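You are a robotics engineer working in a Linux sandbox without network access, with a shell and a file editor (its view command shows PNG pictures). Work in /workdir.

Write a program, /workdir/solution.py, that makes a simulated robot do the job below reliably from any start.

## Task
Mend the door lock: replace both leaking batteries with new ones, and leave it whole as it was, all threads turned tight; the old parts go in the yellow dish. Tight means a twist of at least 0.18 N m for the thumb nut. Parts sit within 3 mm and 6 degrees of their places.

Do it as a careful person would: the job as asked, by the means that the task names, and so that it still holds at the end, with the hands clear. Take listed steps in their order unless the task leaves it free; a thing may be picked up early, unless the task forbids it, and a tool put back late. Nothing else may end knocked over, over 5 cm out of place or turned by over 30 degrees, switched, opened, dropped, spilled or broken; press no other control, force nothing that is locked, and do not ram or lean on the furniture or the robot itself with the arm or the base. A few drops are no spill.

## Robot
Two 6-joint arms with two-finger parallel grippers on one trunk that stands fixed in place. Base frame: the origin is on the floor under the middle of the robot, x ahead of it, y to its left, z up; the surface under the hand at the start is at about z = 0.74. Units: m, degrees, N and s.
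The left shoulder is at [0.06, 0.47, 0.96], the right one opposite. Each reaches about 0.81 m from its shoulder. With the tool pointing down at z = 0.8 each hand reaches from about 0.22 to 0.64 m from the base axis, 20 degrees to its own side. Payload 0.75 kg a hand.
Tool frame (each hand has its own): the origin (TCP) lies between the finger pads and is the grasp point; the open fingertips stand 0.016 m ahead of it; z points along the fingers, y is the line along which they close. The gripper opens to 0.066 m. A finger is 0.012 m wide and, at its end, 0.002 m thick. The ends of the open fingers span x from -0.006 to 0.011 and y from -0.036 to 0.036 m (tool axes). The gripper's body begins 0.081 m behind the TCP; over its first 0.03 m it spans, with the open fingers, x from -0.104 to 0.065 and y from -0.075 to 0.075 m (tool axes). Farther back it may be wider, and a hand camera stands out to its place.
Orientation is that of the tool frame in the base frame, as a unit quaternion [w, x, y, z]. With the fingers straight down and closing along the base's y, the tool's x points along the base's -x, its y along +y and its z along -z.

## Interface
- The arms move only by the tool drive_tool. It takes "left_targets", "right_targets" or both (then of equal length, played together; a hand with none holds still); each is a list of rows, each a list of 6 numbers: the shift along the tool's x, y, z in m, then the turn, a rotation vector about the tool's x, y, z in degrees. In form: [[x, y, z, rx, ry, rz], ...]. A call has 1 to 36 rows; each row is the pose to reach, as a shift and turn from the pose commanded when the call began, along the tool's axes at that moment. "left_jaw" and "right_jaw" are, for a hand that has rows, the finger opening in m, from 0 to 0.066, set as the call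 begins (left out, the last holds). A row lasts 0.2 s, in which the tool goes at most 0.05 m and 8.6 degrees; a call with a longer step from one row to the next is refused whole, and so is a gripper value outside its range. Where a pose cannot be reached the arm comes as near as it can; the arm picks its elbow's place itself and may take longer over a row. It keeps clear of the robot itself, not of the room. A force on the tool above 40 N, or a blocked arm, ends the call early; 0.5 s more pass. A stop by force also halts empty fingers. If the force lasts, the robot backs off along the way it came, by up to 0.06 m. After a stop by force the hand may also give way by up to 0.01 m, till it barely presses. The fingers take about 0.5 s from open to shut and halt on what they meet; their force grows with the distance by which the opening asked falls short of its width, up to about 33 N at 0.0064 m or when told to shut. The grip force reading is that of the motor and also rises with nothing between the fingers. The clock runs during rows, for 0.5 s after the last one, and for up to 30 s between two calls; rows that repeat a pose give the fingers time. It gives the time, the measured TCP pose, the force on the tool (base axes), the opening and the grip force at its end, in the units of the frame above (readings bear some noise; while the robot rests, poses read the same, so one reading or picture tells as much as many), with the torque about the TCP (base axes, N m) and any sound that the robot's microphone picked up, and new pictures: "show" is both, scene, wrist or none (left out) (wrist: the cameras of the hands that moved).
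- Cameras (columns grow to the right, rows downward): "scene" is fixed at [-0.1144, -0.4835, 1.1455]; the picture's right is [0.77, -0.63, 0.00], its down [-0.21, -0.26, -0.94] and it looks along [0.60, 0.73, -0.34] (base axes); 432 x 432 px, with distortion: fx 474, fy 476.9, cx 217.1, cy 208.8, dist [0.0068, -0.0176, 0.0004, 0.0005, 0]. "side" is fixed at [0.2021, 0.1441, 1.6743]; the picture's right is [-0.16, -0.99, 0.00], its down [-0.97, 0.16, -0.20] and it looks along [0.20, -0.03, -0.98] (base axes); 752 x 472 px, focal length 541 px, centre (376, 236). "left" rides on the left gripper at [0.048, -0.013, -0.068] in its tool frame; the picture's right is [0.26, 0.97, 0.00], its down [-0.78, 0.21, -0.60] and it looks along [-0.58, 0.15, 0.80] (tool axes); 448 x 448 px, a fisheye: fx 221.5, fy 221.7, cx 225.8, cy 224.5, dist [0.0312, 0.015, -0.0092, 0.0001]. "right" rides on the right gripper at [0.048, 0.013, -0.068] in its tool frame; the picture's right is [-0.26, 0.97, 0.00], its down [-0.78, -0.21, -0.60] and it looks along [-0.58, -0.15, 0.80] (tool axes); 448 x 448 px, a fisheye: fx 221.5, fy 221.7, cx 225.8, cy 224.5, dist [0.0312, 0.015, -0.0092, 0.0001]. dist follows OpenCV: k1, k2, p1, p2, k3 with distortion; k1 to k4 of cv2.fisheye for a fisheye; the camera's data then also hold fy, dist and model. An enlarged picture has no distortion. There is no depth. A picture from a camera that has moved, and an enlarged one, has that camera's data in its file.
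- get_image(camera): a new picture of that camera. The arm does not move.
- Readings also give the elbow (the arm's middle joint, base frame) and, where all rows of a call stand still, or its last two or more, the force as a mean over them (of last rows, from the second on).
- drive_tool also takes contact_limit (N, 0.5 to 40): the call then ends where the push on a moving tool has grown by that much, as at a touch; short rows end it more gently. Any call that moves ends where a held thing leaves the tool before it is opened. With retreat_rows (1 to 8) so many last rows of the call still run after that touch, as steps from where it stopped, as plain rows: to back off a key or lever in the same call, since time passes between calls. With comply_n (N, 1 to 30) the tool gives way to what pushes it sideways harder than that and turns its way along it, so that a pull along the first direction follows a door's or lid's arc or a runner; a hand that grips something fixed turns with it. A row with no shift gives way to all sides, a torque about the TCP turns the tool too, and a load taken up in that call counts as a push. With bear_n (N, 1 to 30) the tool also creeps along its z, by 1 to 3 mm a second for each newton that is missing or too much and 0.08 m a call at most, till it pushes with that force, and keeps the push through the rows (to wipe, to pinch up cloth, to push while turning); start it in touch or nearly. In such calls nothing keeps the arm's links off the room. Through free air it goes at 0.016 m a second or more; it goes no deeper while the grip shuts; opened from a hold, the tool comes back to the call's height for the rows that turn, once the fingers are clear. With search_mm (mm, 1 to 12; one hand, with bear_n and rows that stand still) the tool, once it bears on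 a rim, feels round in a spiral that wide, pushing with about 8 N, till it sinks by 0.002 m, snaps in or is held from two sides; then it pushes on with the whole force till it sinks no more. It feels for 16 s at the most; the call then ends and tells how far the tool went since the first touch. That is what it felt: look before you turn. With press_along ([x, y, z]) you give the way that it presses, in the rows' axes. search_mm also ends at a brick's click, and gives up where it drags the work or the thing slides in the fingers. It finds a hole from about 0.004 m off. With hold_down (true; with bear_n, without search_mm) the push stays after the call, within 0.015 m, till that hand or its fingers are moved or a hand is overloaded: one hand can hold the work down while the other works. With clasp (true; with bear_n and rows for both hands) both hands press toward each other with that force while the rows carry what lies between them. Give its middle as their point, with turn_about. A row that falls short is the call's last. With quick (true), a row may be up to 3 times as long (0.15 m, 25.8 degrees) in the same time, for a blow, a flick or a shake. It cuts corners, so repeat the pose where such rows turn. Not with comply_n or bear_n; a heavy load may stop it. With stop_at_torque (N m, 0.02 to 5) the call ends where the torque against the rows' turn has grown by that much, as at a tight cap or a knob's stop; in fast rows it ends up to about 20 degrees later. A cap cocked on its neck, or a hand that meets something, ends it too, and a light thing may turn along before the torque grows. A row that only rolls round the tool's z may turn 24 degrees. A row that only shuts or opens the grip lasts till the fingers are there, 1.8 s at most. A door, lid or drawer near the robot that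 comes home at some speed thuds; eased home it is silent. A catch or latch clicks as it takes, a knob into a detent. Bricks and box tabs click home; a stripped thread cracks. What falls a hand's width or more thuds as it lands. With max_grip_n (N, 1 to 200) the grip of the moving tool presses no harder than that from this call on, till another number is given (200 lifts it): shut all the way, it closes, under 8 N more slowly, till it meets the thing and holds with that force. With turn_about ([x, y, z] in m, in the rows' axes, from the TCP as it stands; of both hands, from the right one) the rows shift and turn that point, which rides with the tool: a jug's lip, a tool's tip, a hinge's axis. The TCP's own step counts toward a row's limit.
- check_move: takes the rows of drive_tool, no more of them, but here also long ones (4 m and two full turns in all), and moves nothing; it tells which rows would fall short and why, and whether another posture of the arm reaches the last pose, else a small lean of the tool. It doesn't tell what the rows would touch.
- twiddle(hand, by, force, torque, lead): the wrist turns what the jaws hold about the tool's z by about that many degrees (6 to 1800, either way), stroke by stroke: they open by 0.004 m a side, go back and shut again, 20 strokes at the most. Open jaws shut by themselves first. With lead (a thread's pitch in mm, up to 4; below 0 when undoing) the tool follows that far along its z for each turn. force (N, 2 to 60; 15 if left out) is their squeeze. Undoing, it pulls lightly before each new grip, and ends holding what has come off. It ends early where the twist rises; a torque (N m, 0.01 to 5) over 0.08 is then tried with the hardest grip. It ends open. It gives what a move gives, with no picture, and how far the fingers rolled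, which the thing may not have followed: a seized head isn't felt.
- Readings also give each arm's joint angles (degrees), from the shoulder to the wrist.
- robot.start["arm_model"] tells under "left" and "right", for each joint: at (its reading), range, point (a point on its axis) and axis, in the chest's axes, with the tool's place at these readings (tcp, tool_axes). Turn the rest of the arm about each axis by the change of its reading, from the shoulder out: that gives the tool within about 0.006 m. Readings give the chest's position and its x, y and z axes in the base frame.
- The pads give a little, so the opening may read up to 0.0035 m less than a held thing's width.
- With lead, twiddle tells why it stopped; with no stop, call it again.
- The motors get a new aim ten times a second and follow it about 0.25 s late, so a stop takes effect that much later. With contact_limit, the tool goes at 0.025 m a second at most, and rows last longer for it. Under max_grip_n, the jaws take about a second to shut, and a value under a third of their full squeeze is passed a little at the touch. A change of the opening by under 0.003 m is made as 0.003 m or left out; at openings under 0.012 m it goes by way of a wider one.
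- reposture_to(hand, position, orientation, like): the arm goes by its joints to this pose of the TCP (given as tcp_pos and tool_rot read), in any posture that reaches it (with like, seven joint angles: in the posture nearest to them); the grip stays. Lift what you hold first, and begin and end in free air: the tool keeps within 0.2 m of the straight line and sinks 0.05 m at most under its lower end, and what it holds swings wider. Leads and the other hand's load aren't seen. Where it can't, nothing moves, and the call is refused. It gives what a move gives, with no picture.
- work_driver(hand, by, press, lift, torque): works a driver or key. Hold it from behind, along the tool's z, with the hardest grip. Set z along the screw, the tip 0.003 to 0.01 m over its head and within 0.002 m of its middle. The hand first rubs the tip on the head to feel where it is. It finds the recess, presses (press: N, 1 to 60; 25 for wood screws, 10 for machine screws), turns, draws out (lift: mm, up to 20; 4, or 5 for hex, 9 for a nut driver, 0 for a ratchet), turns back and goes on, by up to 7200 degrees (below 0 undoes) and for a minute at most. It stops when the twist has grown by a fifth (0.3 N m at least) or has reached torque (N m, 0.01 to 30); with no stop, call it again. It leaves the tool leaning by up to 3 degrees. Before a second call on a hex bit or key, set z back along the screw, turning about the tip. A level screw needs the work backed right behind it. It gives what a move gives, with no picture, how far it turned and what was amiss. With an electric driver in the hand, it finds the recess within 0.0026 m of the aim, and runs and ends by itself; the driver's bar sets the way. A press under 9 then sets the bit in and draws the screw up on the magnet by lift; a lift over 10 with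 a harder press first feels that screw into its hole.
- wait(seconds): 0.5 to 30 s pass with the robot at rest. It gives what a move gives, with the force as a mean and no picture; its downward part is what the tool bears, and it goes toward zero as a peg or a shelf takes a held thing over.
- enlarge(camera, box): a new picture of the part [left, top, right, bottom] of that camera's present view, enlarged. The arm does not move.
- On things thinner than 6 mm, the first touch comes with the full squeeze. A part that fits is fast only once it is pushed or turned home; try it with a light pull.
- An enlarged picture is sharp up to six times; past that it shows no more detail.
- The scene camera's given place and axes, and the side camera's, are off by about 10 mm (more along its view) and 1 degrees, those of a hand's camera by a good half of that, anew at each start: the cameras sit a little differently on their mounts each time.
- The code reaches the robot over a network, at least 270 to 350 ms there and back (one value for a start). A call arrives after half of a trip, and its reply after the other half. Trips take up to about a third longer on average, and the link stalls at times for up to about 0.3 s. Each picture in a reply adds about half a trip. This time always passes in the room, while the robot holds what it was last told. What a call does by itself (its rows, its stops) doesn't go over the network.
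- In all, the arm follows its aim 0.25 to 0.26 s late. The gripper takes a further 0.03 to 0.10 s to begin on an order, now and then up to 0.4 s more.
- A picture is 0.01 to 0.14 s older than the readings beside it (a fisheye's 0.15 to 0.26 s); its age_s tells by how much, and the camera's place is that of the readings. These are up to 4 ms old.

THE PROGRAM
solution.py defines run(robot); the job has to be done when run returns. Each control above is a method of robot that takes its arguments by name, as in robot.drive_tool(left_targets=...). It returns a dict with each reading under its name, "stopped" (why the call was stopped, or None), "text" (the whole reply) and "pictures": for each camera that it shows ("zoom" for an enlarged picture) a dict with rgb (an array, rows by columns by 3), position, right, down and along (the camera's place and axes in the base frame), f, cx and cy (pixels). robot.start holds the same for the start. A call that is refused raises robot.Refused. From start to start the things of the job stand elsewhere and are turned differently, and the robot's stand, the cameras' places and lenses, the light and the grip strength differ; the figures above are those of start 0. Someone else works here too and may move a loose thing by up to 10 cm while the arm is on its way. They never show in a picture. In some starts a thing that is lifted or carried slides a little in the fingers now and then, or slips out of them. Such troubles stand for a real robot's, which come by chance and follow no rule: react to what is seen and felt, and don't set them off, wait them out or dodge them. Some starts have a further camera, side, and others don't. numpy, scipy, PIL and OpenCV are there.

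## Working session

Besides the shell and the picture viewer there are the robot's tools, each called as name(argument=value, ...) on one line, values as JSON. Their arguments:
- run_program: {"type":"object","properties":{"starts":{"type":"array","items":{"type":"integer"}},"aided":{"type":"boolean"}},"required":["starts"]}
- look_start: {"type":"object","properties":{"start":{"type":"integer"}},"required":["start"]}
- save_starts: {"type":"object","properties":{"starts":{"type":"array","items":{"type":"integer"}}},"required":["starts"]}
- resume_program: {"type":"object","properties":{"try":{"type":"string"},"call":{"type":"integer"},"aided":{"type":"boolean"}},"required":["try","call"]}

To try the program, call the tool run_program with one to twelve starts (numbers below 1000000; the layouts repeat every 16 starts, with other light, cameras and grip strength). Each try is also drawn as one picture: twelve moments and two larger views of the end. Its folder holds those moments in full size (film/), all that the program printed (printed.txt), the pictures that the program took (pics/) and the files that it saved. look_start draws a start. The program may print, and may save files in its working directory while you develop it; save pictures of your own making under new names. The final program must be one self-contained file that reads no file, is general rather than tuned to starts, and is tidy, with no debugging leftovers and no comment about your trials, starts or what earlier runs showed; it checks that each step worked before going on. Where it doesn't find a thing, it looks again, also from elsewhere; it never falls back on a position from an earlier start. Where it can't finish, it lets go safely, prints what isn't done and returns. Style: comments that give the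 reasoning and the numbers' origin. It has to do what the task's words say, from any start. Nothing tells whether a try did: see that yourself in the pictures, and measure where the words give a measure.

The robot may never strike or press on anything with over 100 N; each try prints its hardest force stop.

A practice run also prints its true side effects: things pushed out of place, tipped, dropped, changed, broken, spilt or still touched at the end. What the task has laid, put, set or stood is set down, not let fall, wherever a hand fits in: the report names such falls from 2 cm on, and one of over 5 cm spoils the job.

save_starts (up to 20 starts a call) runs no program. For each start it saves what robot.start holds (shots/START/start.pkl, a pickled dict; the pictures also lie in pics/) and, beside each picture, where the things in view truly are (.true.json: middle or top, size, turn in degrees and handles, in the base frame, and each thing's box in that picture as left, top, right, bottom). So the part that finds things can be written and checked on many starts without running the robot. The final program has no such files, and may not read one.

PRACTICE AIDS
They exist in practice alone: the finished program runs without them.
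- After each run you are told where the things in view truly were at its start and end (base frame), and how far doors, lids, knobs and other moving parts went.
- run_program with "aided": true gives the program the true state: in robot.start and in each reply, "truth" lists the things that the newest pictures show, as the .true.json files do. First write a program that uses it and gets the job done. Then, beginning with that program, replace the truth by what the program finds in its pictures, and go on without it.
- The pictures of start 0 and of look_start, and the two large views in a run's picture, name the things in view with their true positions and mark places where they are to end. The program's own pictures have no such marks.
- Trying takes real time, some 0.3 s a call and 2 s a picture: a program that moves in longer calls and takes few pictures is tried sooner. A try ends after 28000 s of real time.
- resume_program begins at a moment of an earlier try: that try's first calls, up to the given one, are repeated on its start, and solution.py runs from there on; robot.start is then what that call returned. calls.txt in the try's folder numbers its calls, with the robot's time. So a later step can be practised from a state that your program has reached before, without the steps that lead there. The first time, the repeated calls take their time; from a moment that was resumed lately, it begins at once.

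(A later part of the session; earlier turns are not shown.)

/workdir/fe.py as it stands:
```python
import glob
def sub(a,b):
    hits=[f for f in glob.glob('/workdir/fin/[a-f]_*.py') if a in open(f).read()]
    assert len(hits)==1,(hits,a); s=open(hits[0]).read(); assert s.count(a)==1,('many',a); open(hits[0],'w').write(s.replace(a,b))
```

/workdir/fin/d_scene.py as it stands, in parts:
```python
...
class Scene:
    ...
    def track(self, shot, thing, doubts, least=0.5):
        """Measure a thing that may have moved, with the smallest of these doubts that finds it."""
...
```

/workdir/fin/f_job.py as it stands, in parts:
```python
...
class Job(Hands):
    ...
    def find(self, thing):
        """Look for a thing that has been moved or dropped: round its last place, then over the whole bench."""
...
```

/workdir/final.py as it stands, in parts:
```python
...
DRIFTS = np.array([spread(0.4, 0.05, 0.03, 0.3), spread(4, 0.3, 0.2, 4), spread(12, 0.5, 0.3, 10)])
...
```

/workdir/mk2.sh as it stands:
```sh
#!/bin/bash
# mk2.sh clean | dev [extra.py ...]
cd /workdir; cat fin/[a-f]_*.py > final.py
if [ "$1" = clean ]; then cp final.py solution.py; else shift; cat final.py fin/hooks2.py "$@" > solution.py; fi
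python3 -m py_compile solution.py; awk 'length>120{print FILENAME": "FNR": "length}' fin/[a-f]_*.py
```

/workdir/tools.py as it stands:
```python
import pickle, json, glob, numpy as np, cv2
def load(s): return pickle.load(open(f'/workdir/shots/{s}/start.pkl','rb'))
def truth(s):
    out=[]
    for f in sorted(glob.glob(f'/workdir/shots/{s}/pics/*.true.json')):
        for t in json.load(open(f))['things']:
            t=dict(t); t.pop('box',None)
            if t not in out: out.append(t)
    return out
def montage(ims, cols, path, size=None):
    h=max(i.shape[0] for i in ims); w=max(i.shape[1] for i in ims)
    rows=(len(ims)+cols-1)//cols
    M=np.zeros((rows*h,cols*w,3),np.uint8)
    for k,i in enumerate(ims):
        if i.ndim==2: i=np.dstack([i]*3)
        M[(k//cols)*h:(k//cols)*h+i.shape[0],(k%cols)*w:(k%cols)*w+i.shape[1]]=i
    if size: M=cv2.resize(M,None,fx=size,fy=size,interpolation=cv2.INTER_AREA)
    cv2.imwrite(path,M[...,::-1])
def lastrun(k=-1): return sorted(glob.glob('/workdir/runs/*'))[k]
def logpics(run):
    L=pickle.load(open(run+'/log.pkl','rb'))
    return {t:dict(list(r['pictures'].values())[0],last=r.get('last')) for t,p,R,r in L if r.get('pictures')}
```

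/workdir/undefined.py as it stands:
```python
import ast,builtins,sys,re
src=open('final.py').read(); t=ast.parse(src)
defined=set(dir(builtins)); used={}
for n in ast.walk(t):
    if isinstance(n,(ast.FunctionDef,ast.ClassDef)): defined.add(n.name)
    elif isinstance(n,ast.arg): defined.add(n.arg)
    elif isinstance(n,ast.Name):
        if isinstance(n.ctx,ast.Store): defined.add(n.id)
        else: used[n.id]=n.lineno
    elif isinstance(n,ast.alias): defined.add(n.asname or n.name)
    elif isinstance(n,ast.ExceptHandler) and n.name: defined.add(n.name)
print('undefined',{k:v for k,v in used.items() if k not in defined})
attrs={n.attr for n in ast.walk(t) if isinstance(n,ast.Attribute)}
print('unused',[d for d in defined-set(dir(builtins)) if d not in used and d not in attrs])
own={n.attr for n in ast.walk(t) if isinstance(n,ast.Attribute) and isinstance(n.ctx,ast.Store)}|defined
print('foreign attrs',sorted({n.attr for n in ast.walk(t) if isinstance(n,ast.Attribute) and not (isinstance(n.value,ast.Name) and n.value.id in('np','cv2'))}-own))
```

```bash
cd /workdir; grep -A14 "Trying" runs/034_start26/log.txt | cut -c1-160; tail -8 runs/034_start26/log.txt | cut -c1-160; cat > t2.py <<'E'
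FROM=('033_start26',8); TO=8
E
./mk2.sh dev t2.py
```

```text
PRINT Trying again, as there is no sign of the fresh cell.
   spots fresh cell [[369.0, 54.0, 754.0, 148], [371.0, 180.0, 754.0, -36]]
   see #324 l fresh cell share 0.86 n 74 chi 1 moved [ 3.2 -0.8  2.5] [ 0.  -0.4 -0.3]
   FOUND fresh cell [366.4   56.45 756.53] None
   cheapest 3.40 ['left', 0, 0, 0]
   see #327 l tray       share 0.87 n 48 chi 4 moved [-0.6 -3.  -0.7] [-0.4  0.   0.4]
   see #327 l yellow dish share 0.84 n 194 chi 9 moved [ 0.1  2.9 -0.7] [0.4 0.4 0.2]
   see #327 l fresh cell share 0.89 n 74 chi 2 moved [-0.9  0.4 -2.6] [0.  0.5 0.1]
   cheapest 3.40 ['left', 0, 0, 0]
   see #329 l fresh cell share 0.88 n 74 chi 5 moved [-0.9 -0.4  0.7] [0.  0.9 0.2]
    settle l #332 t 805 p [364.5  58.8 786. ] err [-0.3  0.4  0.3] rot [ 0.2 -0.1 -0.5] w 27.4 F [-6.8, 9.6, -0.8] q6 -159
lower True l #333 t 808 p [364.5  57.5 765.3] err [-0.4 -0.9 -0.4] rot [-0.1 -0.1 -0.2] w 27.4 F [3.3, -6.7, -0.4] q6 -158
      shut l #334 t 810 p [364.6  58.  765.7]  w 15.6 F [-4.0, 7.9, 0.1] q6 -158
lifts True l #335 t 812 p [365.3  57.1 780.1]  w 15.6 F [7.3, -9.5, -1.3] q6 -158
   see #337 l fresh cell share 0.91 n 40 chi 2 moved [-0.3 -0.1 -0.1] [0.  1.2 0.5]
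   see #354 l lock       share 0.84 n 458 chi 1 moved [0.3 0.3 0.2] [0.  0.1 0.2]
   see #354 l fresh cell share 0.87 n 64 chi 1 moved [ 0.7 -0.2  0.8] [-0.  -0.1 -0.4]
      probe fresh cell seated 0.87 [ 0.7 -0.2  0.8] [-0.  -0.1 -0.4] obj 27
CHECKPOINT 8 call 354
STEP 8 count the fresh cells in the lock
   see #356 l lock       share 0.89 n 478 chi 2 moved [-0.3  0.8  1.1] [ 0.2  0.1 -0. ]
   see #356 l fresh cell share 0.85 n 54 chi 1 moved [0.9 0.  0.2] [ 0.  -0.  -0.5]
   see #356 l fresh cell share 0.84 n 62 chi 2 moved [ 0.8 -0.1  0.2] [ 0.  -0.  -0.5]
```

resume_program(try="033_start26", call=350)

```text
start 26: the program ran to its end; ended at 906 s after 37 calls; force stops 0; side effects: none; picture: runs/035_start26/film.png
truly, at the start (base frame, m): door lock middle [0.413, 0.183, 0.778], turned -126.0 degrees; battery cover middle [0.354, 0.158, 0.779], turned -126.0 degrees; fresh battery middle [0.535, -0.005, 0.754], turned -156.0 degrees; fresh battery middle [0.589, -0.073, 0.748], turned 175.0 degrees; thumb nut middle [0.383, 0.198, 0.803], turned -126.0 degrees; thumb nut middle [0.324, 0.118, 0.803], turned -126.0 degrees; yellow dish top [0.346, -0.075, 0.75], turned -87.0 degrees; yellow dish middle [0.346, -0.075, 0.758], turned -87.0 degrees; repair tray middle [0.398, 0.122, 0.747], turned -87.0 degrees; cell rest middle [0.481, -0.064, 0.753], turned -87.0 degrees; leaflet middle [0.738, 0.1, 0.873], turned -85.0 degrees; recycling tub middle [0.518, -0.26, 0.75], turned -90.0 degrees
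truly, at the end (base frame, m): door lock middle [0.411, 0.184, 0.778], turned -127.0 degrees; battery strap middle [0.484, 0.134, 0.75], turned -87.0 degrees; battery cover middle [0.302, 0.309, 0.763], turned -88.0 degrees; fresh battery middle [0.34, 0.144, 0.773], turned 52.0 degrees; fresh battery middle [0.363, 0.175, 0.774], turned 47.0 degrees; thumb nut middle [0.437, 0.146, 0.753], turned -53.0 degrees; thumb nut middle [0.29, 0.21, 0.753], turned -66.0 degrees; leaking battery middle [0.348, -0.073, 0.759], turned -134.0 degrees; leaking battery middle [0.36, -0.046, 0.759], turned -178.0 degrees; yellow dish top [0.347, -0.076, 0.75], turned -87.0 degrees; recycling tub middle [0.518, -0.26, 0.75], turned -90.0 degrees; repair tray middle [0.398, 0.122, 0.747], turned -87.0 degrees
Trying again, as a fresh cell is not where it was put.
```

```bash
cd /workdir; cut -c1-170 runs/035_start26/log.txt | tail -32; ls runs/035_start26 | grep raw | tail -3; cat mm.py | head -30
```

```text
   see #359 l yellow dish share 0.85 n 184 chi 13 moved [ 1.5  3.5 -1.9] [ 0.5  0.2 -0. ]
   see #359 l fresh cell share 0.90 n 74 chi 1 moved [-0.1  0.6 -1.5] [0.1 0.  0.2]
   cheapest 0.40 ['left', 0, 0, 0]
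   see #361 l fresh cell share 0.88 n 74 chi 9 moved [-1.2  0.1  2.3] [-0.2  1.3  0.2]
    settle l #363 t 854 p [365.   57.2 786.2] err [-0.1  0.2  0.9] rot [ 0.  -0.   0.1] w 27.4 F [-4.6, 6.2, -2.2] q6 -159
lower True l #365 t 858 p [365.3  57.1 765.4] err [0.2 0.1 0.2] rot [0.  0.1 0.1] w 27.4 F [-0.7, 0.0, -0.9] q6 -160
      shut l #366 t 860 p [365.7  56.  765.8]  w 15.6 F [-2.5, 2.1, 0.4] q6 -160
lifts True l #367 t 863 p [366.1  55.8 777.8]  w 15.6 F [7.2, -10.3, -2.3] q6 -160
   see #369 l fresh cell share 0.91 n 39 chi 2 moved [-0.8 -0.   0.7] [0.  1.6 0.3]
      probe fresh cell  0.91 [-0.8 -0.   0.7] [0.  1.6 0.3] obj 144
   see #369 l fresh cell share 0.91 n 39 chi 2 moved [-0.8 -0.   0.7] [0.  1.6 0.3]
   see #371 l fresh cell share 0.82 n 39 chi 1 moved [-0.1 -0.   0.2] [0.  0.3 0.4]
      probe fresh cell  0.82 [-0.1 -0.   0.2] [0.  0.3 0.4] obj 4
   see #372 l lock       share 0.81 n 423 chi 1 moved [-0.7  0.4  0.4] [-0.1  0.1 -0.2]
    settle l #372 t 873 p [367.4 174.8 829.6] err [-0.2 -0.3 -0.9] rot [0.1 0.  0.1] w 15.6 F [-0.9, 2.6, -4.7] q6 8
    settle l #374 t 878 p [368.4 175.2 804.8] err [0.7 0.1 0.3] rot [-0.  -0.1 -0.1] w 15.6 F [2.8, -3.5, -0.5] q6 8
   see #375 l fresh cell share 0.81 n 39 chi 1 moved [-0.2 -0.   0.3] [-0.  -0.2  0.3]
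      probe fresh cell  0.81 [-0.2 -0.   0.3] [-0.  -0.2  0.3] obj 4
   see #376 l lock       share 0.82 n 319 chi 1 moved [-0.2  0.2  0.1] [-0.2 -0.1 -0. ]
    settle l #376 t 878 p [368.4 175.1 804.8] err [0.4 0.1 0.3] rot [-0.1 -0.3 -0.1] w 15.6 F [2.8, -3.5, -0.5] q6 8
      push l #377 t 882 p [367.7 175.  795.7] err [-0.4 -0.  -1.1] rot [-0.1  0.1 -0.2] w 15.6 F [-6.5, 5.4, 3.4] q6 8
      push l #378 t 884 p [367.8 175.1 790.1] err [-0.4  0.1  2.4] rot [-0.1  0.  -0.2] w 15.6 F [-1.7, 1.4, 12.7] q6 8
   #379 drive_tool: None ['heard: snap']
      push l #379 t 887 p [368.1 174.8 784.8] err [-0.1 -0.2  2.8] rot [ 0.1 -0.   0. ] w 15.6 F [-3.2, 3.6, 14.0] q6 8
   see #384 l lock       share 0.81 n 410 chi 0 moved [0.1 0.1 0.2] [-0. -0.  0.]
   see #384 l fresh cell share 0.83 n 65 chi 1 moved [ 0.4 -0.2  1.3] [ 0.   0.2 -0.5]
      probe fresh cell seated 0.83 [ 0.4 -0.2  1.3] [ 0.   0.2 -0.5] obj 40
   see #386 l lock       share 0.81 n 479 chi 1 moved [-0.4 -0.4  0.4] [-0.1  0.1  0.2]
   see #386 l fresh cell share 0.87 n 55 chi 1 moved [1.  0.  0.3] [ 0.  -0.  -0.4]
   see #386 l fresh cell share 0.03 n 71 chi 1 moved [ 0.2 -0.6  0.1] [-0.  -0.  -0.1]
   see #386 l fresh cell share 0.04 n 68 chi 1 moved [1.1 0.3 0.1] [-0.  -0.   0.4]
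   see #386 l fresh cell share 0.86 n 61 chi 16 moved [  0.5 -15.1   0. ] [-0.   0.  -0.4]
raw_0376.pkl
raw_0384.pkl
raw_0386.pkl
import sys,cv2,glob,numpy as np
from tools import montage
import pickle
run=sys.argv[1]; ims=[]
for n in sys.argv[2:]:
    if n.startswith('r'):
        im=pickle.load(open('runs/%s/raw_%04d.pkl'%(run,int(n[1:])),'rb'))['rgb']; im=np.clip((im/255.)**.75*255,0,255).astype('u1')
    elif n.startswith('f'): im=cv2.imread(sorted(glob.glob('runs/%s/film/*'%run))[int(n[1:])])[...,::-1]
    else:
        k,*kind=n.split(':'); im=cv2.imread(sorted(glob.glob('runs/%s/see_%04d_%s*.jpg'%(run,int(k),kind[0] if kind else '')))[0])[...,::-1]
    ims.append(np.ascontiguousarray(im))
montage(ims,min(3,len(ims)),'m.png')
```

```bash
cd /workdir; cut -c1-170 runs/035_start26/log.txt | head -22; python3 mm.py 035_start26 r352 r384 r386
```

```text
CHECKPOINT 8 call 350
STEP 8 count the fresh cells in the lock
   see #352 l lock       share 0.91 n 481 chi 1 moved [-0.   1.1  0.6] [ 0.1 -0.   0.4]
   see #352 l fresh cell share 0.04 n 50 chi 5 moved [2.  0.6 0.4] [ 0.  -0.1 -0.1]
   see #352 l fresh cell share 0.11 n 49 chi 9 moved [2.7 3.5 0.3] [ 0.1 -0.1  0.5]
   see #352 l fresh cell share 0.12 n 49 chi 2 moved [3.1 3.9 0.1] [ 0.  -0.   0.4]
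   see #355 l lock       share 0.89 n 524 chi 0 moved [-0.1 -0.2 -0. ] [-0.   0.1 -0. ]
   see #355 l fresh cell share 0.07 n 64 chi 9 moved [0.5 1.9 6.4] [ 0.1 -0.2  0.2]
   spots fresh cell [[365.0, 62.0, 770.0, 148], [347.0, 143.0, 770.0, -50]]
   spots fresh cell [[371.0, 52.0, 754.0, 148], [351.0, 138.0, 754.0, -36]]
   see #356 l fresh cell share 0.85 n 74 chi 1 moved [ 5.2 -2.4  0.9] [-0.  -0.7 -2.1]
   FOUND fresh cell [367.46  56.79 755.11] None
   see #356 l fresh cell share 0.15 n 53 chi 12 moved [-0.2  3.3 -0.1] [ 0.1 -0.  -0. ]
   see #356 l fresh cell share 0.16 n 61 chi 6 moved [-0.1  3.6 -0. ] [ 0.  -0.   0.5]
   see #356 l fresh cell share 0.88 n 74 chi 17 moved [ 0.3 15.9 -0.1] [ 0. -0. -1.]
PRINT Trying again, as a fresh cell is not where it was put.
REDO
   cheapest 0.40 ['left', 0, 0, 0]
   see #359 l tray       share 0.90 n 44 chi 2 moved [-1.  -1.8  0.2] [-0.3  0.2  0.5]
   see #359 l yellow dish share 0.85 n 184 chi 13 moved [ 1.5  3.5 -1.9] [ 0.5  0.2 -0. ]
   see #359 l fresh cell share 0.90 n 74 chi 1 moved [-0.1  0.6 -1.5] [0.1 0.  0.2]
   cheapest 0.40 ['left', 0, 0, 0]
```

View /workdir/m.png

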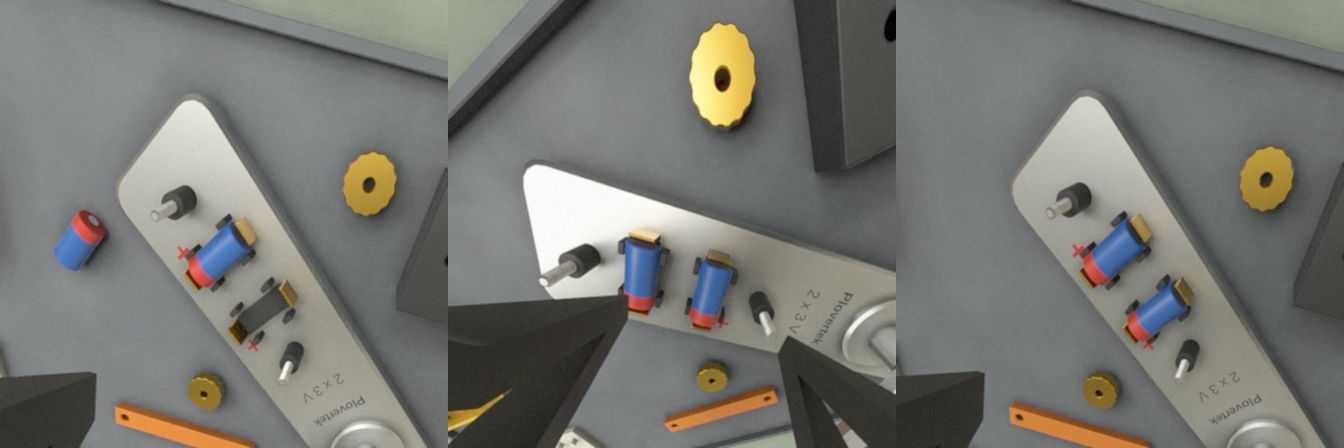

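```bash
cd /workdir; cat > e4.py <<'E'
from fe import sub
sub('''        for cell in cells:
            if not self.track(shot, cell, 0.3 * DRIFTS):
                self.find(cell)
''','''        unseen = [cell for cell in cells if not self.track(shot, cell, 0.3 * DRIFTS)]
        for cell in unseen:
            self.find(cell)
''')
E
python3 e4.py; ./mk2.sh dev; python3 undefined.py | head -2
```

```text
undefined {}
unused ['run', '_']
```

run_program(starts=[29,31,40,46,48,49,51,52,53,54])

```text
start 29: the program ran to its end; ended at 1230 s after 548 calls; force stops 0; side effects: none; picture: runs/036_start29/film.png
truly, at the start (base frame, m): door lock middle [0.357, 0.203, 0.778], turned -96.0 degrees; battery cover middle [0.319, 0.151, 0.779], turned -96.0 degrees; fresh battery middle [0.484, 0.163, 0.762], turned -58.0 degrees; fresh battery middle [0.473, 0.038, 0.759], turned -91.0 degrees; thumb nut middle [0.324, 0.201, 0.803], turned -96.0 degrees; thumb nut middle [0.313, 0.102, 0.803], turned -96.0 degrees; yellow dish top [0.29, -0.064, 0.75], turned -86.0 degrees; yellow dish middle [0.29, -0.064, 0.758], turned -86.0 degrees; cell rest middle [0.425, -0.05, 0.753], turned -86.0 degrees; repair tray middle [0.337, 0.135, 0.747], turned -86.0 degrees; recycling tub middle [0.418, -0.26, 0.75], turned -90.0 degrees; leaflet middle [0.636, 0.08, 0.873], turned -88.0 degrees
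truly, at the end (base frame, m): door lock middle [0.356, 0.201, 0.778], turned -98.0 degrees; battery cover middle [0.317, 0.151, 0.779], turned -98.0 degrees; fresh battery middle [0.314, 0.132, 0.773], turned -98.0 degrees; fresh battery middle [0.319, 0.17, 0.773], turned -98.0 degrees; thumb nut middle [0.323, 0.201, 0.803], turned 13.0 degrees; thumb nut middle [0.31, 0.102, 0.803], turned 19.0 degrees; leaking battery middle [0.296, -0.067, 0.759], turned -101.0 degrees; leaking battery middle [0.309, -0.036, 0.759], turned -101.0 degrees; yellow dish top [0.291, -0.065, 0.75], turned -86.0 degrees; recycling tub middle [0.418, -0.26, 0.75], turned -90.0 degrees; repair tray middle [0.338, 0.134, 0.747], turned -86.0 degrees
Both cells are changed, the old ones lie in the dish, and the lock is closed with its nuts tight.

start 31: the program ran to its end; ended at 1200 s after 546 calls; force stops 0; side effects: none; picture: runs/036_start31/film.png
truly, at the start (base frame, m): door lock middle [0.395, 0.249, 0.778], turned -81.0 degrees; battery cover middle [0.37, 0.19, 0.779], turned -81.0 degrees; fresh battery middle [0.284, 0.224, 0.755], turned 0.0 degrees; fresh battery middle [0.514, 0.172, 0.748], turned 144.0 degrees; thumb nut middle [0.363, 0.24, 0.803], turned -81.0 degrees; thumb nut middle [0.378, 0.141, 0.803], turned -81.0 degrees; yellow dish top [0.304, 0.026, 0.75], turned -83.0 degrees; yellow dish middle [0.304, 0.026, 0.758], turned -83.0 degrees; cell rest middle [0.437, 0.047, 0.753], turned -83.0 degrees; recycling tub middle [0.418, -0.21, 0.75], turned -90.0 degrees; repair tray middle [0.34, 0.226, 0.747], turned -83.0 degrees; leaflet middle [0.663, 0.192, 0.873], turned -88.0 degrees
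truly, at the end (base frame, m): door lock middle [0.393, 0.248, 0.778], turned -83.0 degrees; battery cover middle [0.367, 0.191, 0.779], turned -83.0 degrees; fresh battery middle [0.37, 0.171, 0.773], turned -83.0 degrees; fresh battery middle [0.365, 0.209, 0.773], turned -84.0 degrees; thumb nut middle [0.361, 0.239, 0.803], turned 7.0 degrees; thumb nut middle [0.373, 0.14, 0.803], turned 75.0 degrees; leaking battery middle [0.31, 0.023, 0.759], turned -83.0 degrees; leaking battery middle [0.288, 0.05, 0.759], turned -113.0 degrees; yellow dish top [0.305, 0.025, 0.75], turned -83.0 degrees; repair tray middle [0.34, 0.226, 0.747], turned -83.0 degrees; recycling tub middle [0.418, -0.21, 0.75], turned -90.0 degrees; green tea tin middle [0.368, -0.83, 0.777], turned -90.0 degrees
Both cells are changed, the old ones lie in the dish, and the lock is closed with its nuts tight.

start 40: the program ran to its end; ended at 1302 s after 577 calls; force stops 0; side effects: none; picture: runs/036_start40/film.png
truly, at the start (base frame, m): door lock middle [0.405, 0.203, 0.778], turned -80.0 degrees; battery cover middle [0.383, 0.143, 0.779], turned -80.0 degrees; fresh battery middle [0.549, -0.047, 0.759], turned 79.0 degrees; fresh battery middle [0.426, -0.164, 0.755], turned 61.0 degrees; thumb nut middle [0.374, 0.192, 0.803], turned -80.0 degrees; thumb nut middle [0.392, 0.094, 0.803], turned -80.0 degrees; yellow dish top [0.386, -0.03, 0.75], turned -4.0 degrees; yellow dish middle [0.386, -0.03, 0.758], turned -4.0 degrees; repair tray middle [0.423, 0.085, 0.747], turned -94.0 degrees; cell rest middle [0.485, -0.109, 0.753], turned -94.0 degrees; recycling tub middle [0.468, -0.31, 0.75], turned -90.0 degrees; leaflet middle [0.727, 0.035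, 0.873], turned -85.0 degrees
truly, at the end (base frame, m): door lock middle [0.403, 0.201, 0.778], turned -81.0 degrees; battery cover middle [0.38, 0.14, 0.779], turned -81.0 degrees; fresh battery middle [0.383, 0.122, 0.773], turned -81.0 degrees; fresh battery middle [0.377, 0.16, 0.773], turned -81.0 degrees; thumb nut middle [0.372, 0.191, 0.803], turned 21.0 degrees; thumb nut middle [0.387, 0.092, 0.803], turned 6.0 degrees; leaking battery middle [0.386, -0.023, 0.759], turned -79.0 degrees; leaking battery middle [0.413, -0.052, 0.759], turned -110.0 degrees; yellow dish top [0.387, -0.031, 0.75], turned -4.0 degrees; recycling tub middle [0.468, -0.31, 0.75], turned -90.0 degrees
Both cells are changed, the old ones lie in the dish, and the lock is closed with its nuts tight.

start 46: the program ran to its end; ended at 1301 s after 563 calls; force stops 0; side effects: none; picture: runs/036_start46/film.png
truly, at the start (base frame, m): door lock middle [0.365, 0.155, 0.778], turned -97.0 degrees; battery cover middle [0.326, 0.104, 0.779], turned -97.0 degrees; fresh battery middle [0.487, 0.102, 0.755], turned 55.0 degrees; fresh battery middle [0.567, 0.013, 0.749], turned -179.0 degrees; thumb nut middle [0.332, 0.153, 0.803], turned -97.0 degrees; thumb nut middle [0.32, 0.054, 0.803], turned -97.0 degrees; yellow dish top [0.306, -0.154, 0.75], turned -94.0 degrees; yellow dish middle [0.306, -0.154, 0.758], turned -94.0 degrees; repair tray middle [0.38, 0.036, 0.747], turned -94.0 degrees; cell rest middle [0.441, -0.158, 0.753], turned -94.0 degrees; leaflet middle [0.689, 0.072, 0.873], turned -86.0 degrees
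truly, at the end (base frame, m): door lock middle [0.36, 0.154, 0.778], turned -99.0 degrees; battery cover middle [0.32, 0.105, 0.779], turned -99.0 degrees; fresh battery middle [0.322, 0.124, 0.773], turned -99.0 degrees; fresh battery middle [0.316, 0.086, 0.773], turned 81.0 degrees; thumb nut middle [0.327, 0.154, 0.803], turned 9.0 degrees; thumb nut middle [0.311, 0.056, 0.803], turned 53.0 degrees; leaking battery middle [0.3, -0.132, 0.759], turned -93.0 degrees; leaking battery middle [0.312, -0.164, 0.759], turned -93.0 degrees; yellow dish top [0.307, -0.153, 0.75], turned -94.0 degrees; recycling tub middle [0.468, -0.41, 0.75], turned -90.0 degrees; yellow dish middle [0.307, -0.153, 0.758], turned -94.0 degrees; cell rest middle [0.442, -0.159, 0.753], turned -94.0 degrees
Both cells are changed, the old ones lie in the dish, and the lock is closed with its nuts tight.

start 48: the program ran to its end; ended at 1457 s after 653 calls; force stops 0; side effects: none; picture: runs/036_start48/film.png
truly, at the start (base frame, m): door lock middle [0.392, 0.184, 0.778], turned -71.0 degrees; battery cover middle [0.379, 0.121, 0.779], turned -71.0 degrees; fresh battery middle [0.541, -0.064, 0.748], turned -31.0 degrees; fresh battery middle [0.456, -0.158, 0.755], turned 121.0 degrees; thumb nut middle [0.363, 0.169, 0.803], turned -71.0 degrees; thumb nut middle [0.395, 0.074, 0.803], turned -71.0 degrees; yellow dish top [0.279, -0.101, 0.75], turned -90.0 degrees; yellow dish middle [0.279, -0.101, 0.758], turned -90.0 degrees; cell rest middle [0.414, -0.097, 0.753], turned -90.0 degrees; repair tray middle [0.34, 0.093, 0.747], turned -90.0 degrees; recycling tub middle [0.468, -0.31, 0.75], turned -90.0 degrees; leaflet middle [0.7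, 0.099, 0.873], turned -90.0 degrees
truly, at the end (base frame, m): door lock middle [0.391, 0.182, 0.778], turned -72.0 degrees; battery cover middle [0.376, 0.12, 0.779], turned -72.0 degrees; fresh battery middle [0.371, 0.138, 0.774], turned -72.0 degrees; fresh battery middle [0.382, 0.102, 0.774], turned -72.0 degrees; thumb nut middle [0.361, 0.167, 0.803], turned 40.0 degrees; thumb nut middle [0.391, 0.072, 0.803], turned -41.0 degrees; leaking battery middle [0.271, -0.075, 0.759], turned -76.0 degrees; leaking battery middle [0.29, -0.101, 0.759], turned -76.0 degrees; yellow dish top [0.279, -0.1, 0.75], turned -90.0 degrees; recycling tub middle [0.468, -0.31, 0.75], turned -90.0 degrees; yellow dish middle [0.279, -0.1, 0.758], turned -90.0 degrees
Trying again, as the thumb nut slipped out of the fingers.
Both cells are changed, the old ones lie in the dish, and the lock is closed with its nuts tight.

start 49: the program ran to its end; ended at 1299 s after 558 calls; force stops 0; side effects: none; picture: runs/036_start49/film.png
truly, at the start (base frame, m): door lock middle [0.41, 0.141, 0.778], turned -73.0 degrees; battery cover middle [0.394, 0.079, 0.779], turned -73.0 degrees; fresh battery middle [0.363, -0.037, 0.755], turned 86.0 degrees; fresh battery middle [0.505, -0.063, 0.755], turned -178.0 degrees; thumb nut middle [0.38, 0.126, 0.803], turned -73.0 degrees; thumb nut middle [0.408, 0.031, 0.803], turned -73.0 degrees; yellow dish top [0.315, -0.116, 0.75], turned -97.0 degrees; cell rest middle [0.45, -0.127, 0.753], turned -97.0 degrees; yellow dish middle [0.315, -0.116, 0.758], turned -97.0 degrees; recycling tub middle [0.468, -0.31, 0.75], turned -90.0 degrees; repair tray middle [0.397, 0.07, 0.747], turned -97.0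 degrees; leaflet middle [0.698, 0.082, 0.873], turned -91.0 degrees
truly, at the end (base frame, m): door lock middle [0.405, 0.139, 0.778], turned -76.0 degrees; battery cover middle [0.387, 0.079, 0.779], turned -76.0 degrees; fresh battery middle [0.383, 0.096, 0.773], turned -76.0 degrees; fresh battery middle [0.392, 0.059, 0.774], turned -76.0 degrees; thumb nut middle [0.375, 0.126, 0.803], turned 74.0 degrees; thumb nut middle [0.399, 0.029, 0.803], turned 35.0 degrees; leaking battery middle [0.31, -0.107, 0.759], turned -67.0 degrees; leaking battery middle [0.326, -0.153, 0.759], turned -81.0 degrees; yellow dish top [0.316, -0.116, 0.75], turned -97.0 degrees; recycling tub middle [0.468, -0.31, 0.75], turned -90.0 degrees; yellow dish middle [0.316, -0.116, 0.758], turned -97.0 degrees
Trying again, as the fingers did not close on the strap.
Both cells are changed, the old ones lie in the dish, and the lock is closed with its nuts tight.

start 51: the program ran to its end; ended at 1364 s after 611 calls; force stops 0; side effects: none; picture: runs/036_start51/film.png
truly, at the start (base frame, m): door lock middle [0.387, 0.139, 0.778], turned -110.0 degrees; battery cover middle [0.338, 0.099, 0.779], turned -110.0 degrees; fresh battery middle [0.322, -0.162, 0.754], turned 148.0 degrees; fresh battery middle [0.431, -0.221, 0.758], turned -171.0 degrees; thumb nut middle [0.355, 0.146, 0.803], turned -110.0 degrees; thumb nut middle [0.321, 0.052, 0.803], turned -110.0 degrees; yellow dish top [0.25, -0.123, 0.75], turned -97.0 degrees; cell rest middle [0.385, -0.134, 0.753], turned -97.0 degrees; yellow dish middle [0.25, -0.123, 0.758], turned -97.0 degrees; repair tray middle [0.333, 0.064, 0.747], turned -97.0 degrees; recycling tub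 middle [0.418, -0.36, 0.75], turned -90.0 degrees; leaflet middle [0.688, 0.091, 0.873], turned -81.0 degrees
truly, at the end (base frame, m): door lock middle [0.388, 0.138, 0.778], turned -110.0 degrees; battery cover middle [0.339, 0.097, 0.779], turned -110.0 degrees; fresh battery middle [0.345, 0.116, 0.773], turned -110.0 degrees; fresh battery middle [0.332, 0.08, 0.774], turned -113.0 degrees; thumb nut middle [0.356, 0.145, 0.803], turned 19.0 degrees; thumb nut middle [0.322, 0.051, 0.803], turned -3.0 degrees; leaking battery middle [0.262, -0.095, 0.759], turned -112.0 degrees; leaking battery middle [0.262, -0.138, 0.759], turned -112.0 degrees; yellow dish top [0.251, -0.124, 0.75], turned -97.0 degrees; recycling tub middle [0.418, -0.36, 0.75], turned -90.0 degrees; yellow dish middle [0.251, -0.124, 0.758], turned -97.0 degrees; cell rest middle [0.385, -0.135, 0.753], turned -97.0 degrees
Trying again, as the fingers did not get round the strap.
Both cells are changed, the old ones lie in the dish, and the lock is closed with its nuts tight.

start 52: the program ran to its end; ended at 1228 s after 545 calls; force stops 0; side effects: none; picture: runs/036_start52/film.png
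truly, at the start (base frame, m): door lock middle [0.413, 0.28, 0.778], turned -114.0 degrees; battery cover middle [0.36, 0.243, 0.779], turned -114.0 degrees; fresh battery middle [0.519, 0.022, 0.758], turned 100.0 degrees; fresh battery middle [0.528, -0.041, 0.754], turned -179.0 degrees; thumb nut middle [0.381, 0.289, 0.803], turned -114.0 degrees; thumb nut middle [0.34, 0.197, 0.803], turned -114.0 degrees; yellow dish top [0.358, 0.041, 0.75], turned -89.0 degrees; yellow dish middle [0.358, 0.041, 0.758], turned -89.0 degrees; cell rest middle [0.467, -0.025, 0.753], turned -89.0 degrees; repair tray middle [0.387, 0.163, 0.747], turned -89.0 degrees; recycling tub middle [0.418, -0.21, 0.75], turned -90.0 degrees; leaflet middle [0.677, 0.122, 0.873], turned -87.0 degrees
truly, at the end (base frame, m): door lock middle [0.41, 0.279, 0.778], turned -116.0 degrees; battery cover middle [0.356, 0.244, 0.779], turned -116.0 degrees; fresh battery middle [0.365, 0.261, 0.773], turned -116.0 degrees; fresh battery middle [0.348, 0.226, 0.773], turned 64.0 degrees; thumb nut middle [0.378, 0.288, 0.803], turned 14.0 degrees; thumb nut middle [0.334, 0.199, 0.803], turned -17.0 degrees; leaking battery middle [0.358, 0.045, 0.759], turned -120.0 degrees; leaking battery middle [0.352, 0.015, 0.759], turned -120.0 degrees; yellow dish top [0.359, 0.04, 0.75], turned -89.0 degrees; recycling tub middle [0.418, -0.21, 0.75], turned -90.0 degrees; repair tray middle [0.388, 0.162, 0.747], turned -89.0 degrees; green tea tin middle [0.368, -0.83, 0.777], turned -90.0 degrees
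Both cells are changed, the old ones lie in the dish, and the lock is closed with its nuts tight.

start 53: the program ran to its end; ended at 1339 s after 607 calls; force stops 0; side effects: none; picture: runs/036_start53/film.png
truly, at the start (base frame, m): door lock middle [0.334, 0.186, 0.778], turned -85.0 degrees; battery cover middle [0.306, 0.129, 0.779], turned -85.0 degrees; fresh battery middle [0.308, -0.013, 0.755], turned 129.0 degrees; fresh battery middle [0.42, -0.093, 0.754], turned -177.0 degrees; thumb nut middle [0.302, 0.179, 0.803], turned -85.0 degrees; thumb nut middle [0.31, 0.079, 0.803], turned -85.0 degrees; yellow dish top [0.32, -0.128, 0.75], turned -85.0 degrees; yellow dish middle [0.32, -0.128, 0.758], turned -85.0 degrees; repair tray middle [0.364, 0.071, 0.747], turned -85.0 degrees; cell rest middle [0.454, -0.112, 0.753], turned -85.0 degrees; recycling tub middle [0.468, -0.31, 0.75], turned -90.0 degrees; leaflet middle [0.742, 0.131, 0.873], turned -95.0 degrees
truly, at the end (base frame, m): door lock middle [0.334, 0.184, 0.778], turned -86.0 degrees; battery cover middle [0.305, 0.128, 0.779], turned -86.0 degrees; fresh battery middle [0.304, 0.146, 0.773], turned -86.0 degrees; fresh battery middle [0.306, 0.108, 0.773], turned -86.0 degrees; thumb nut middle [0.301, 0.177, 0.803], turned 71.0 degrees; thumb nut middle [0.308, 0.077, 0.803], turned 6.0 degrees; leaking battery middle [0.325, -0.108, 0.759], turned -85.0 degrees; leaking battery middle [0.328, -0.148, 0.759], turned -128.0 degrees; yellow dish top [0.32, -0.127, 0.75], turned -85.0 degrees; recycling tub middle [0.468, -0.31, 0.75], turned -90.0 degrees; yellow dish middle [0.32, -0.127, 0.758], turned -85.0 degrees
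Trying again, as the fingers did not get round the strap.
Both cells are changed, the old ones lie in the dish, and the lock is closed with its nuts tight.

start 54: the program ran to its end; ended at 637 s after 285 calls; force stops 0; side effects: none; picture: runs/036_start54/film.png
truly, at the start (base frame, m): door lock middle [0.324, 0.27, 0.778], turned -84.0 degrees; battery cover middle [0.298, 0.211, 0.779], turned -84.0 degrees; fresh battery middle [0.492, 0.065, 0.748], turned -107.0 degrees; fresh battery middle [0.407, 0.207, 0.755], turned 13.0 degrees; thumb nut middle [0.292, 0.261, 0.803], turned -84.0 degrees; thumb nut middle [0.303, 0.162, 0.803], turned -84.0 degrees; yellow dish top [0.25, -0.024, 0.75], turned -89.0 degrees; yellow dish middle [0.25, -0.024, 0.758], turned -89.0 degrees; cell rest middle [0.385, -0.017, 0.753], turned -89.0 degrees; repair tray middle [0.307, 0.172, 0.747], turned -89.0 degrees; recycling tub middle [0.418, -0.21, 0.75], turned -90.0 degrees; leaflet middle [0.659, 0.243, 0.873], turned -96.0 degrees
truly, at the end (base frame, m): door lock middle [0.318, 0.268, 0.778], turned -87.0 degrees; battery strap middle [0.237, 0.228, 0.75], turned -88.0 degrees; battery cover middle [0.506, 0.326, 0.757], turned -89.0 degrees; fresh battery middle [0.492, 0.065, 0.748], turned -107.0 degrees; fresh battery middle [0.408, 0.207, 0.755], turned 13.0 degrees; thumb nut middle [0.36, 0.313, 0.753], turned -24.0 degrees; thumb nut middle [0.312, 0.091, 0.753], turned -9.0 degrees; leaking battery middle [0.265, -0.024, 0.759], turned 166.0 degrees; leaking battery middle [0.289, 0.193, 0.781], turned -89.0 degrees; yellow dish top [0.251, -0.025, 0.75], turned -89.0 degrees; recycling tub middle [0.418,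 -0.21, 0.75], turned -90.0 degrees; repair tray middle [0.308, 0.171, 0.747], turned -89.0 degrees; green tea tin middle [0.368, -0.83, 0.777], turned -90.0 degrees
Trying again, as the leaking cell has not come off.
Trying again, as the fingers did not close on the leaking cell.
Trying again, as the fingers did not close on the leaking cell.
Trying again, as the fingers did not close on the leaking cell.
Trying again, as the fingers did not close on the leaking cell.
Trying again, as the fingers did not close on the leaking cell.
Trying again, as the fingers did not close on the leaking cell.
Trying again, as the fingers did not close on the leaking cell.
Stopped, as one step has failed eight times. Not done: put a leaking cell in the dish; put in a fresh cell; put in a fresh cell; count the fresh cells in the lock; put on the strap; put on the cover; put on and tighten a thumb nut; put on and tighten a thumb nut; count the leaking cells in the dish.
```

```bash
cd /workdir; awk '/STEP 5/,/XXX/' runs/036_start54/log.txt | cut -c1-170 | head -75
```

```text
STEP 5 put a leaking cell in the dish
   cheapest 1.70 ['left', 0, 0, 0]
   see #207 l lock       share 0.86 n 519 chi 31 moved [ 0.  -8.7 -0.1] [-1.2  0.3 -0.6]
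   see #207 l leaking cell share 0.79 n 86 chi 1 moved [ 0.5 -0.1  0.3] [-0.  0.  0.]
    settle l #208 t 484 p [297.6 188.1 802.4] err [ 0.7  0.1 -0.1] rot [ 0.  -0.1 -0.1] w 27.4 F [0.9, -1.3, -0.7] q6 56
lower True l #209 t 486 p [297.  188.7 780.7] err [ 0.1  0.6 -1.8] rot [ 0.2 -0.  -0.1] w 27.4 F [0.9, -0.3, -1.1] q6 56
      trim l #210 t 488 p [296.9 188.4 780.8] err [-0.   0.3 -1.8] rot [ 0.1  0.1 -0.1] w 27.1 F [-3.2, 4.6, -1.8] q6 56
 shut h0.0 l #211 t 490 p [296.5 188.1 781. ]  w 15.5 F [-1.7, 3.7, 0.8] q6 56
      push l #212 t 492 p [294.8 187.3 782.9] err [-0.3 -0.6 -3.5] rot [0.3 0.4 0.3] w 15.5 F [9.4, -12.0, -10.0] q6 69
      push l #213 t 495 p [290.  186.2 785.4] err [-2.5 -1.5 -5.2] rot [0.1 0.4 0.3] w 15.5 F [6.3, -14.9, -15.1] q6 96
      push l #214 t 498 p [288.6 187.1 789.4] err [-3.9 -0.6 -5.2] rot [0.4 0.6 0. ] w 15.5 F [4.9, -12.6, -17.2] q6 95
lifts True l #215 t 500 p [286.3 188.3 796.7]  w 15.5 F [0.2, -0.3, -12.0] q6 92
   see #217 l lock       share 0.43 n 297 chi 22 moved [-4.1 -4.3  6.3] [-0.  -0.8  0.2]
      probe lock  0.43 [-4.1 -4.3  6.3] [-0.  -0.8  0.2] obj 16999
   #218 drive_tool: None ['heard: pop']
PRINT Trying again, as the leaking cell has not come off.
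   cheapest 1.68 ['left', 0, 0, 0]
   see #222 l lock       share 0.85 n 513 chi 119 moved [-1.3 -6.9 -0.3] [-0.4  0.4 -2. ]
   see #222 l lock       share 0.85 n 512 chi 3 moved [-1.3 -7.  -0.2] [-0.1  0.  -2.2]
   see #222 l leaking cell share 0.72 n 72 chi 14 moved [3.1 1.  0.6] [-0.  -0.2 -0.2]
    settle l #226 t 522 p [289.  188.8 801.4] err [ 0.3  0.2 -1. ] rot [-0.2  0.   0.6] w 27.4 F [-0.2, 1.8, -2.1] q6 55
lower True l #227 t 524 p [288.2 189.1 782.9] err [-0.4  0.6  0.4] rot [ 0.   0.2 -0.1] w 27.4 F [-1.4, 1.6, -1.3] q6 54
      trim l #228 t 526 p [289.  188.5 783.4] err [ 0.3 -0.   1. ] rot [-0.1  0.1 -0. ] w 27.4 F [-1.2, 3.4, -0.2] q6 54
PRINT Trying again, as the fingers did not close on the leaking cell.
   cheapest 4.49 ['left', 0, 0, 0]
   see #233 l lock       share 0.86 n 463 chi 0 moved [-0.1 -0.1  0. ] [ 0. -0.  0.]
   see #233 l leaking cell share 0.60 n 92 chi 57 moved [1.4 0.2 2.3] [-0.1 -0.1 -0.2]
    settle l #234 t 537 p [288.7 188.7 802.7] err [ 0.2 -0.2  0.6] rot [-0.1 -0.1 -0.1] w 27.1 F [-2.1, 2.8, -2.5] q6 54
lower True l #235 t 539 p [288.8 188.9 782.3] err [0.3 0.  0.2] rot [ 0.  -0.1 -0.1] w 27.1 F [1.3, -1.4, -1.1] q6 54
      trim l #235 t 539 p [288.8 188.9 782.3] err [0.3 0.  0.2] rot [ 0.  -0.1 -0.1] w 27.1 F [1.3, -1.4, -1.1] q6 54
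PRINT Trying again, as the fingers did not close on the leaking cell.
   cheapest 7.65 ['left', 0, 0, 0]
   see #240 l lock       share 0.86 n 486 chi 0 moved [-0.2  0.1 -0.1] [-0. -0.  0.]
   see #240 l leaking cell share 0.66 n 84 chi 18 moved [0.7 0.1 1.2] [-0.  -0.  -0.1]
    settle l #241 t 550 p [288.1 189.  801.8] err [-0.6 -0.3 -0.1] rot [ 0.   0.1 -0. ] w 27.1 F [-2.8, 3.2, -2.1] q6 54
lower True l #242 t 553 p [288.4 190.1 781.2] err [-0.3  0.8 -0.7] rot [0.1 0.1 0. ] w 27.1 F [-2.5, 1.9, -2.3] q6 54
      trim l #245 t 558 p [289.3 189.1 781.3] err [ 0.6 -0.2 -0.5] rot [-0.1 -0.1  0.1] w 27.1 F [1.2, 0.7, -3.3] q6 54
PRINT Trying again, as the fingers did not close on the leaking cell.
   cheapest 10.92 ['left', 0, 0, 0]
   see #250 l lock       share 0.85 n 487 chi 1 moved [ 0.1  0.3 -0.2] [-0.1 -0.   0.1]
   see #250 l leaking cell share 0.61 n 77 chi 11 moved [ 0.6 -0.1  0.9] [-0.  0. -0.]
    settle l #251 t 569 p [289.  189.6 801.2] err [-0.2  0.3 -0.5] rot [ 0.2 -0.1  0. ] w 27.1 F [-2.3, 1.8, -1.4] q6 54
lower True l #252 t 571 p [288.5 190.5 782. ] err [-0.7  1.2  0.3] rot [ 0.2 -0.1  0. ] w 27.1 F [-4.4, 5.9, -2.3] q6 54
      trim l #255 t 576 p [289.8 188.9 782.9] err [ 0.7 -0.4  1.2] rot [-0.2 -0.1 -0.1] w 27.1 F [1.6, -0.3, -1.7] q6 54
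PRINT Trying again, as the fingers did not close on the leaking cell.
   cheapest 13.96 ['left', 0, 0, 0]
   see #260 l lock       share 0.85 n 496 chi 1 moved [ 0.3  0.  -0.3] [-0. -0.  0.]
   see #260 l leaking cell share 0.65 n 77 chi 8 moved [ 0.4 -0.2  0.8] [-0.  0. -0.]
    settle l #263 t 590 p [289.3 188.4 802.5] err [-0.1 -0.7  1. ] rot [-0.2 -0.1 -0.5] w 27.7 F [-1.3, -0.9, -2.7] q6 53
lower True l #264 t 593 p [289.  188.9 781.6] err [-0.4 -0.3  0. ] rot [ 0.   0.1 -0.3] w 27.7 F [-1.9, 3.3, -1.8] q6 54
      trim l #264 t 593 p [289.  188.9 781.6] err [-0.4 -0.3  0. ] rot [ 0.   0.1 -0.3] w 27.7 F [-1.9, 3.3, -1.8] q6 54
PRINT Trying again, as the fingers did not close on the leaking cell.
   cheapest 16.92 ['left', 0, 0, 0]
   see #269 l lock       share 0.84 n 503 chi 0 moved [ 0.1  0.1 -0.2] [ 0. -0. -0.]
   see #269 l leaking cell share 0.68 n 77 chi 6 moved [ 0.4 -0.1  0.7] [-0.  0. -0.]
    settle l #270 t 604 p [289.8 188.9 801.5] err [ 0.2 -0.2  0.1] rot [ 0.1 -0.1 -0. ] w 27.1 F [2.8, -2.4, -0.1] q6 54
lower True l #271 t 606 p [289.1 189.3 781.9] err [-0.4  0.2  0.5] rot [ 0.2 -0.1  0.1] w 27.1 F [-3.6, 6.5, -0.9] q6 54
      trim l #271 t 606 p [289.1 189.3 781.9] err [-0.4  0.2  0.5] rot [ 0.2 -0.1  0.1] w 27.1 F [-3.6, 6.5, -0.9] q6 54
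PRINT Trying again, as the fingers did not close on the leaking cell.
   cheapest 19.92 ['left', 0, 0, 0]
   see #276 l lock       share 0.84 n 499 chi 2 moved [-0.2 -0.3 -0.3] [-0.  -0.   0.1]
   see #276 l leaking cell share 0.68 n 76 chi 3 moved [ 0.3 -0.   0.4] [-0.  0. -0.]
    settle l #277 t 618 p [289.1 189.6 801. ] err [-0.3  0.2 -0.3] rot [-0.1  0.1 -0.1] w 27.1 F [0.5, -2.6, -1.7] q6 54
lower True l #278 t 620 p [288.6 190.3 780.8] err [-0.8  0.9 -0.5] rot [ 0.1  0.2 -0.1] w 27.1 F [-2.3, 3.9, -0.5] q6 54
      trim l #281 t 625 p [289.6 189.2 781.2] err [ 0.2 -0.2 -0.1] rot [-0.1 -0.1 -0.2] w 27.1 F [-0.8, 2.6, -1.1] q6 54
PRINT Trying again, as the fingers did not close on the leaking cell.
PRINT Stopped, as one step has failed eight times. Not done: put a leaking cell in the dish; put in a fresh cell; put in a fresh cell; count the fresh cells in the lock; 
```

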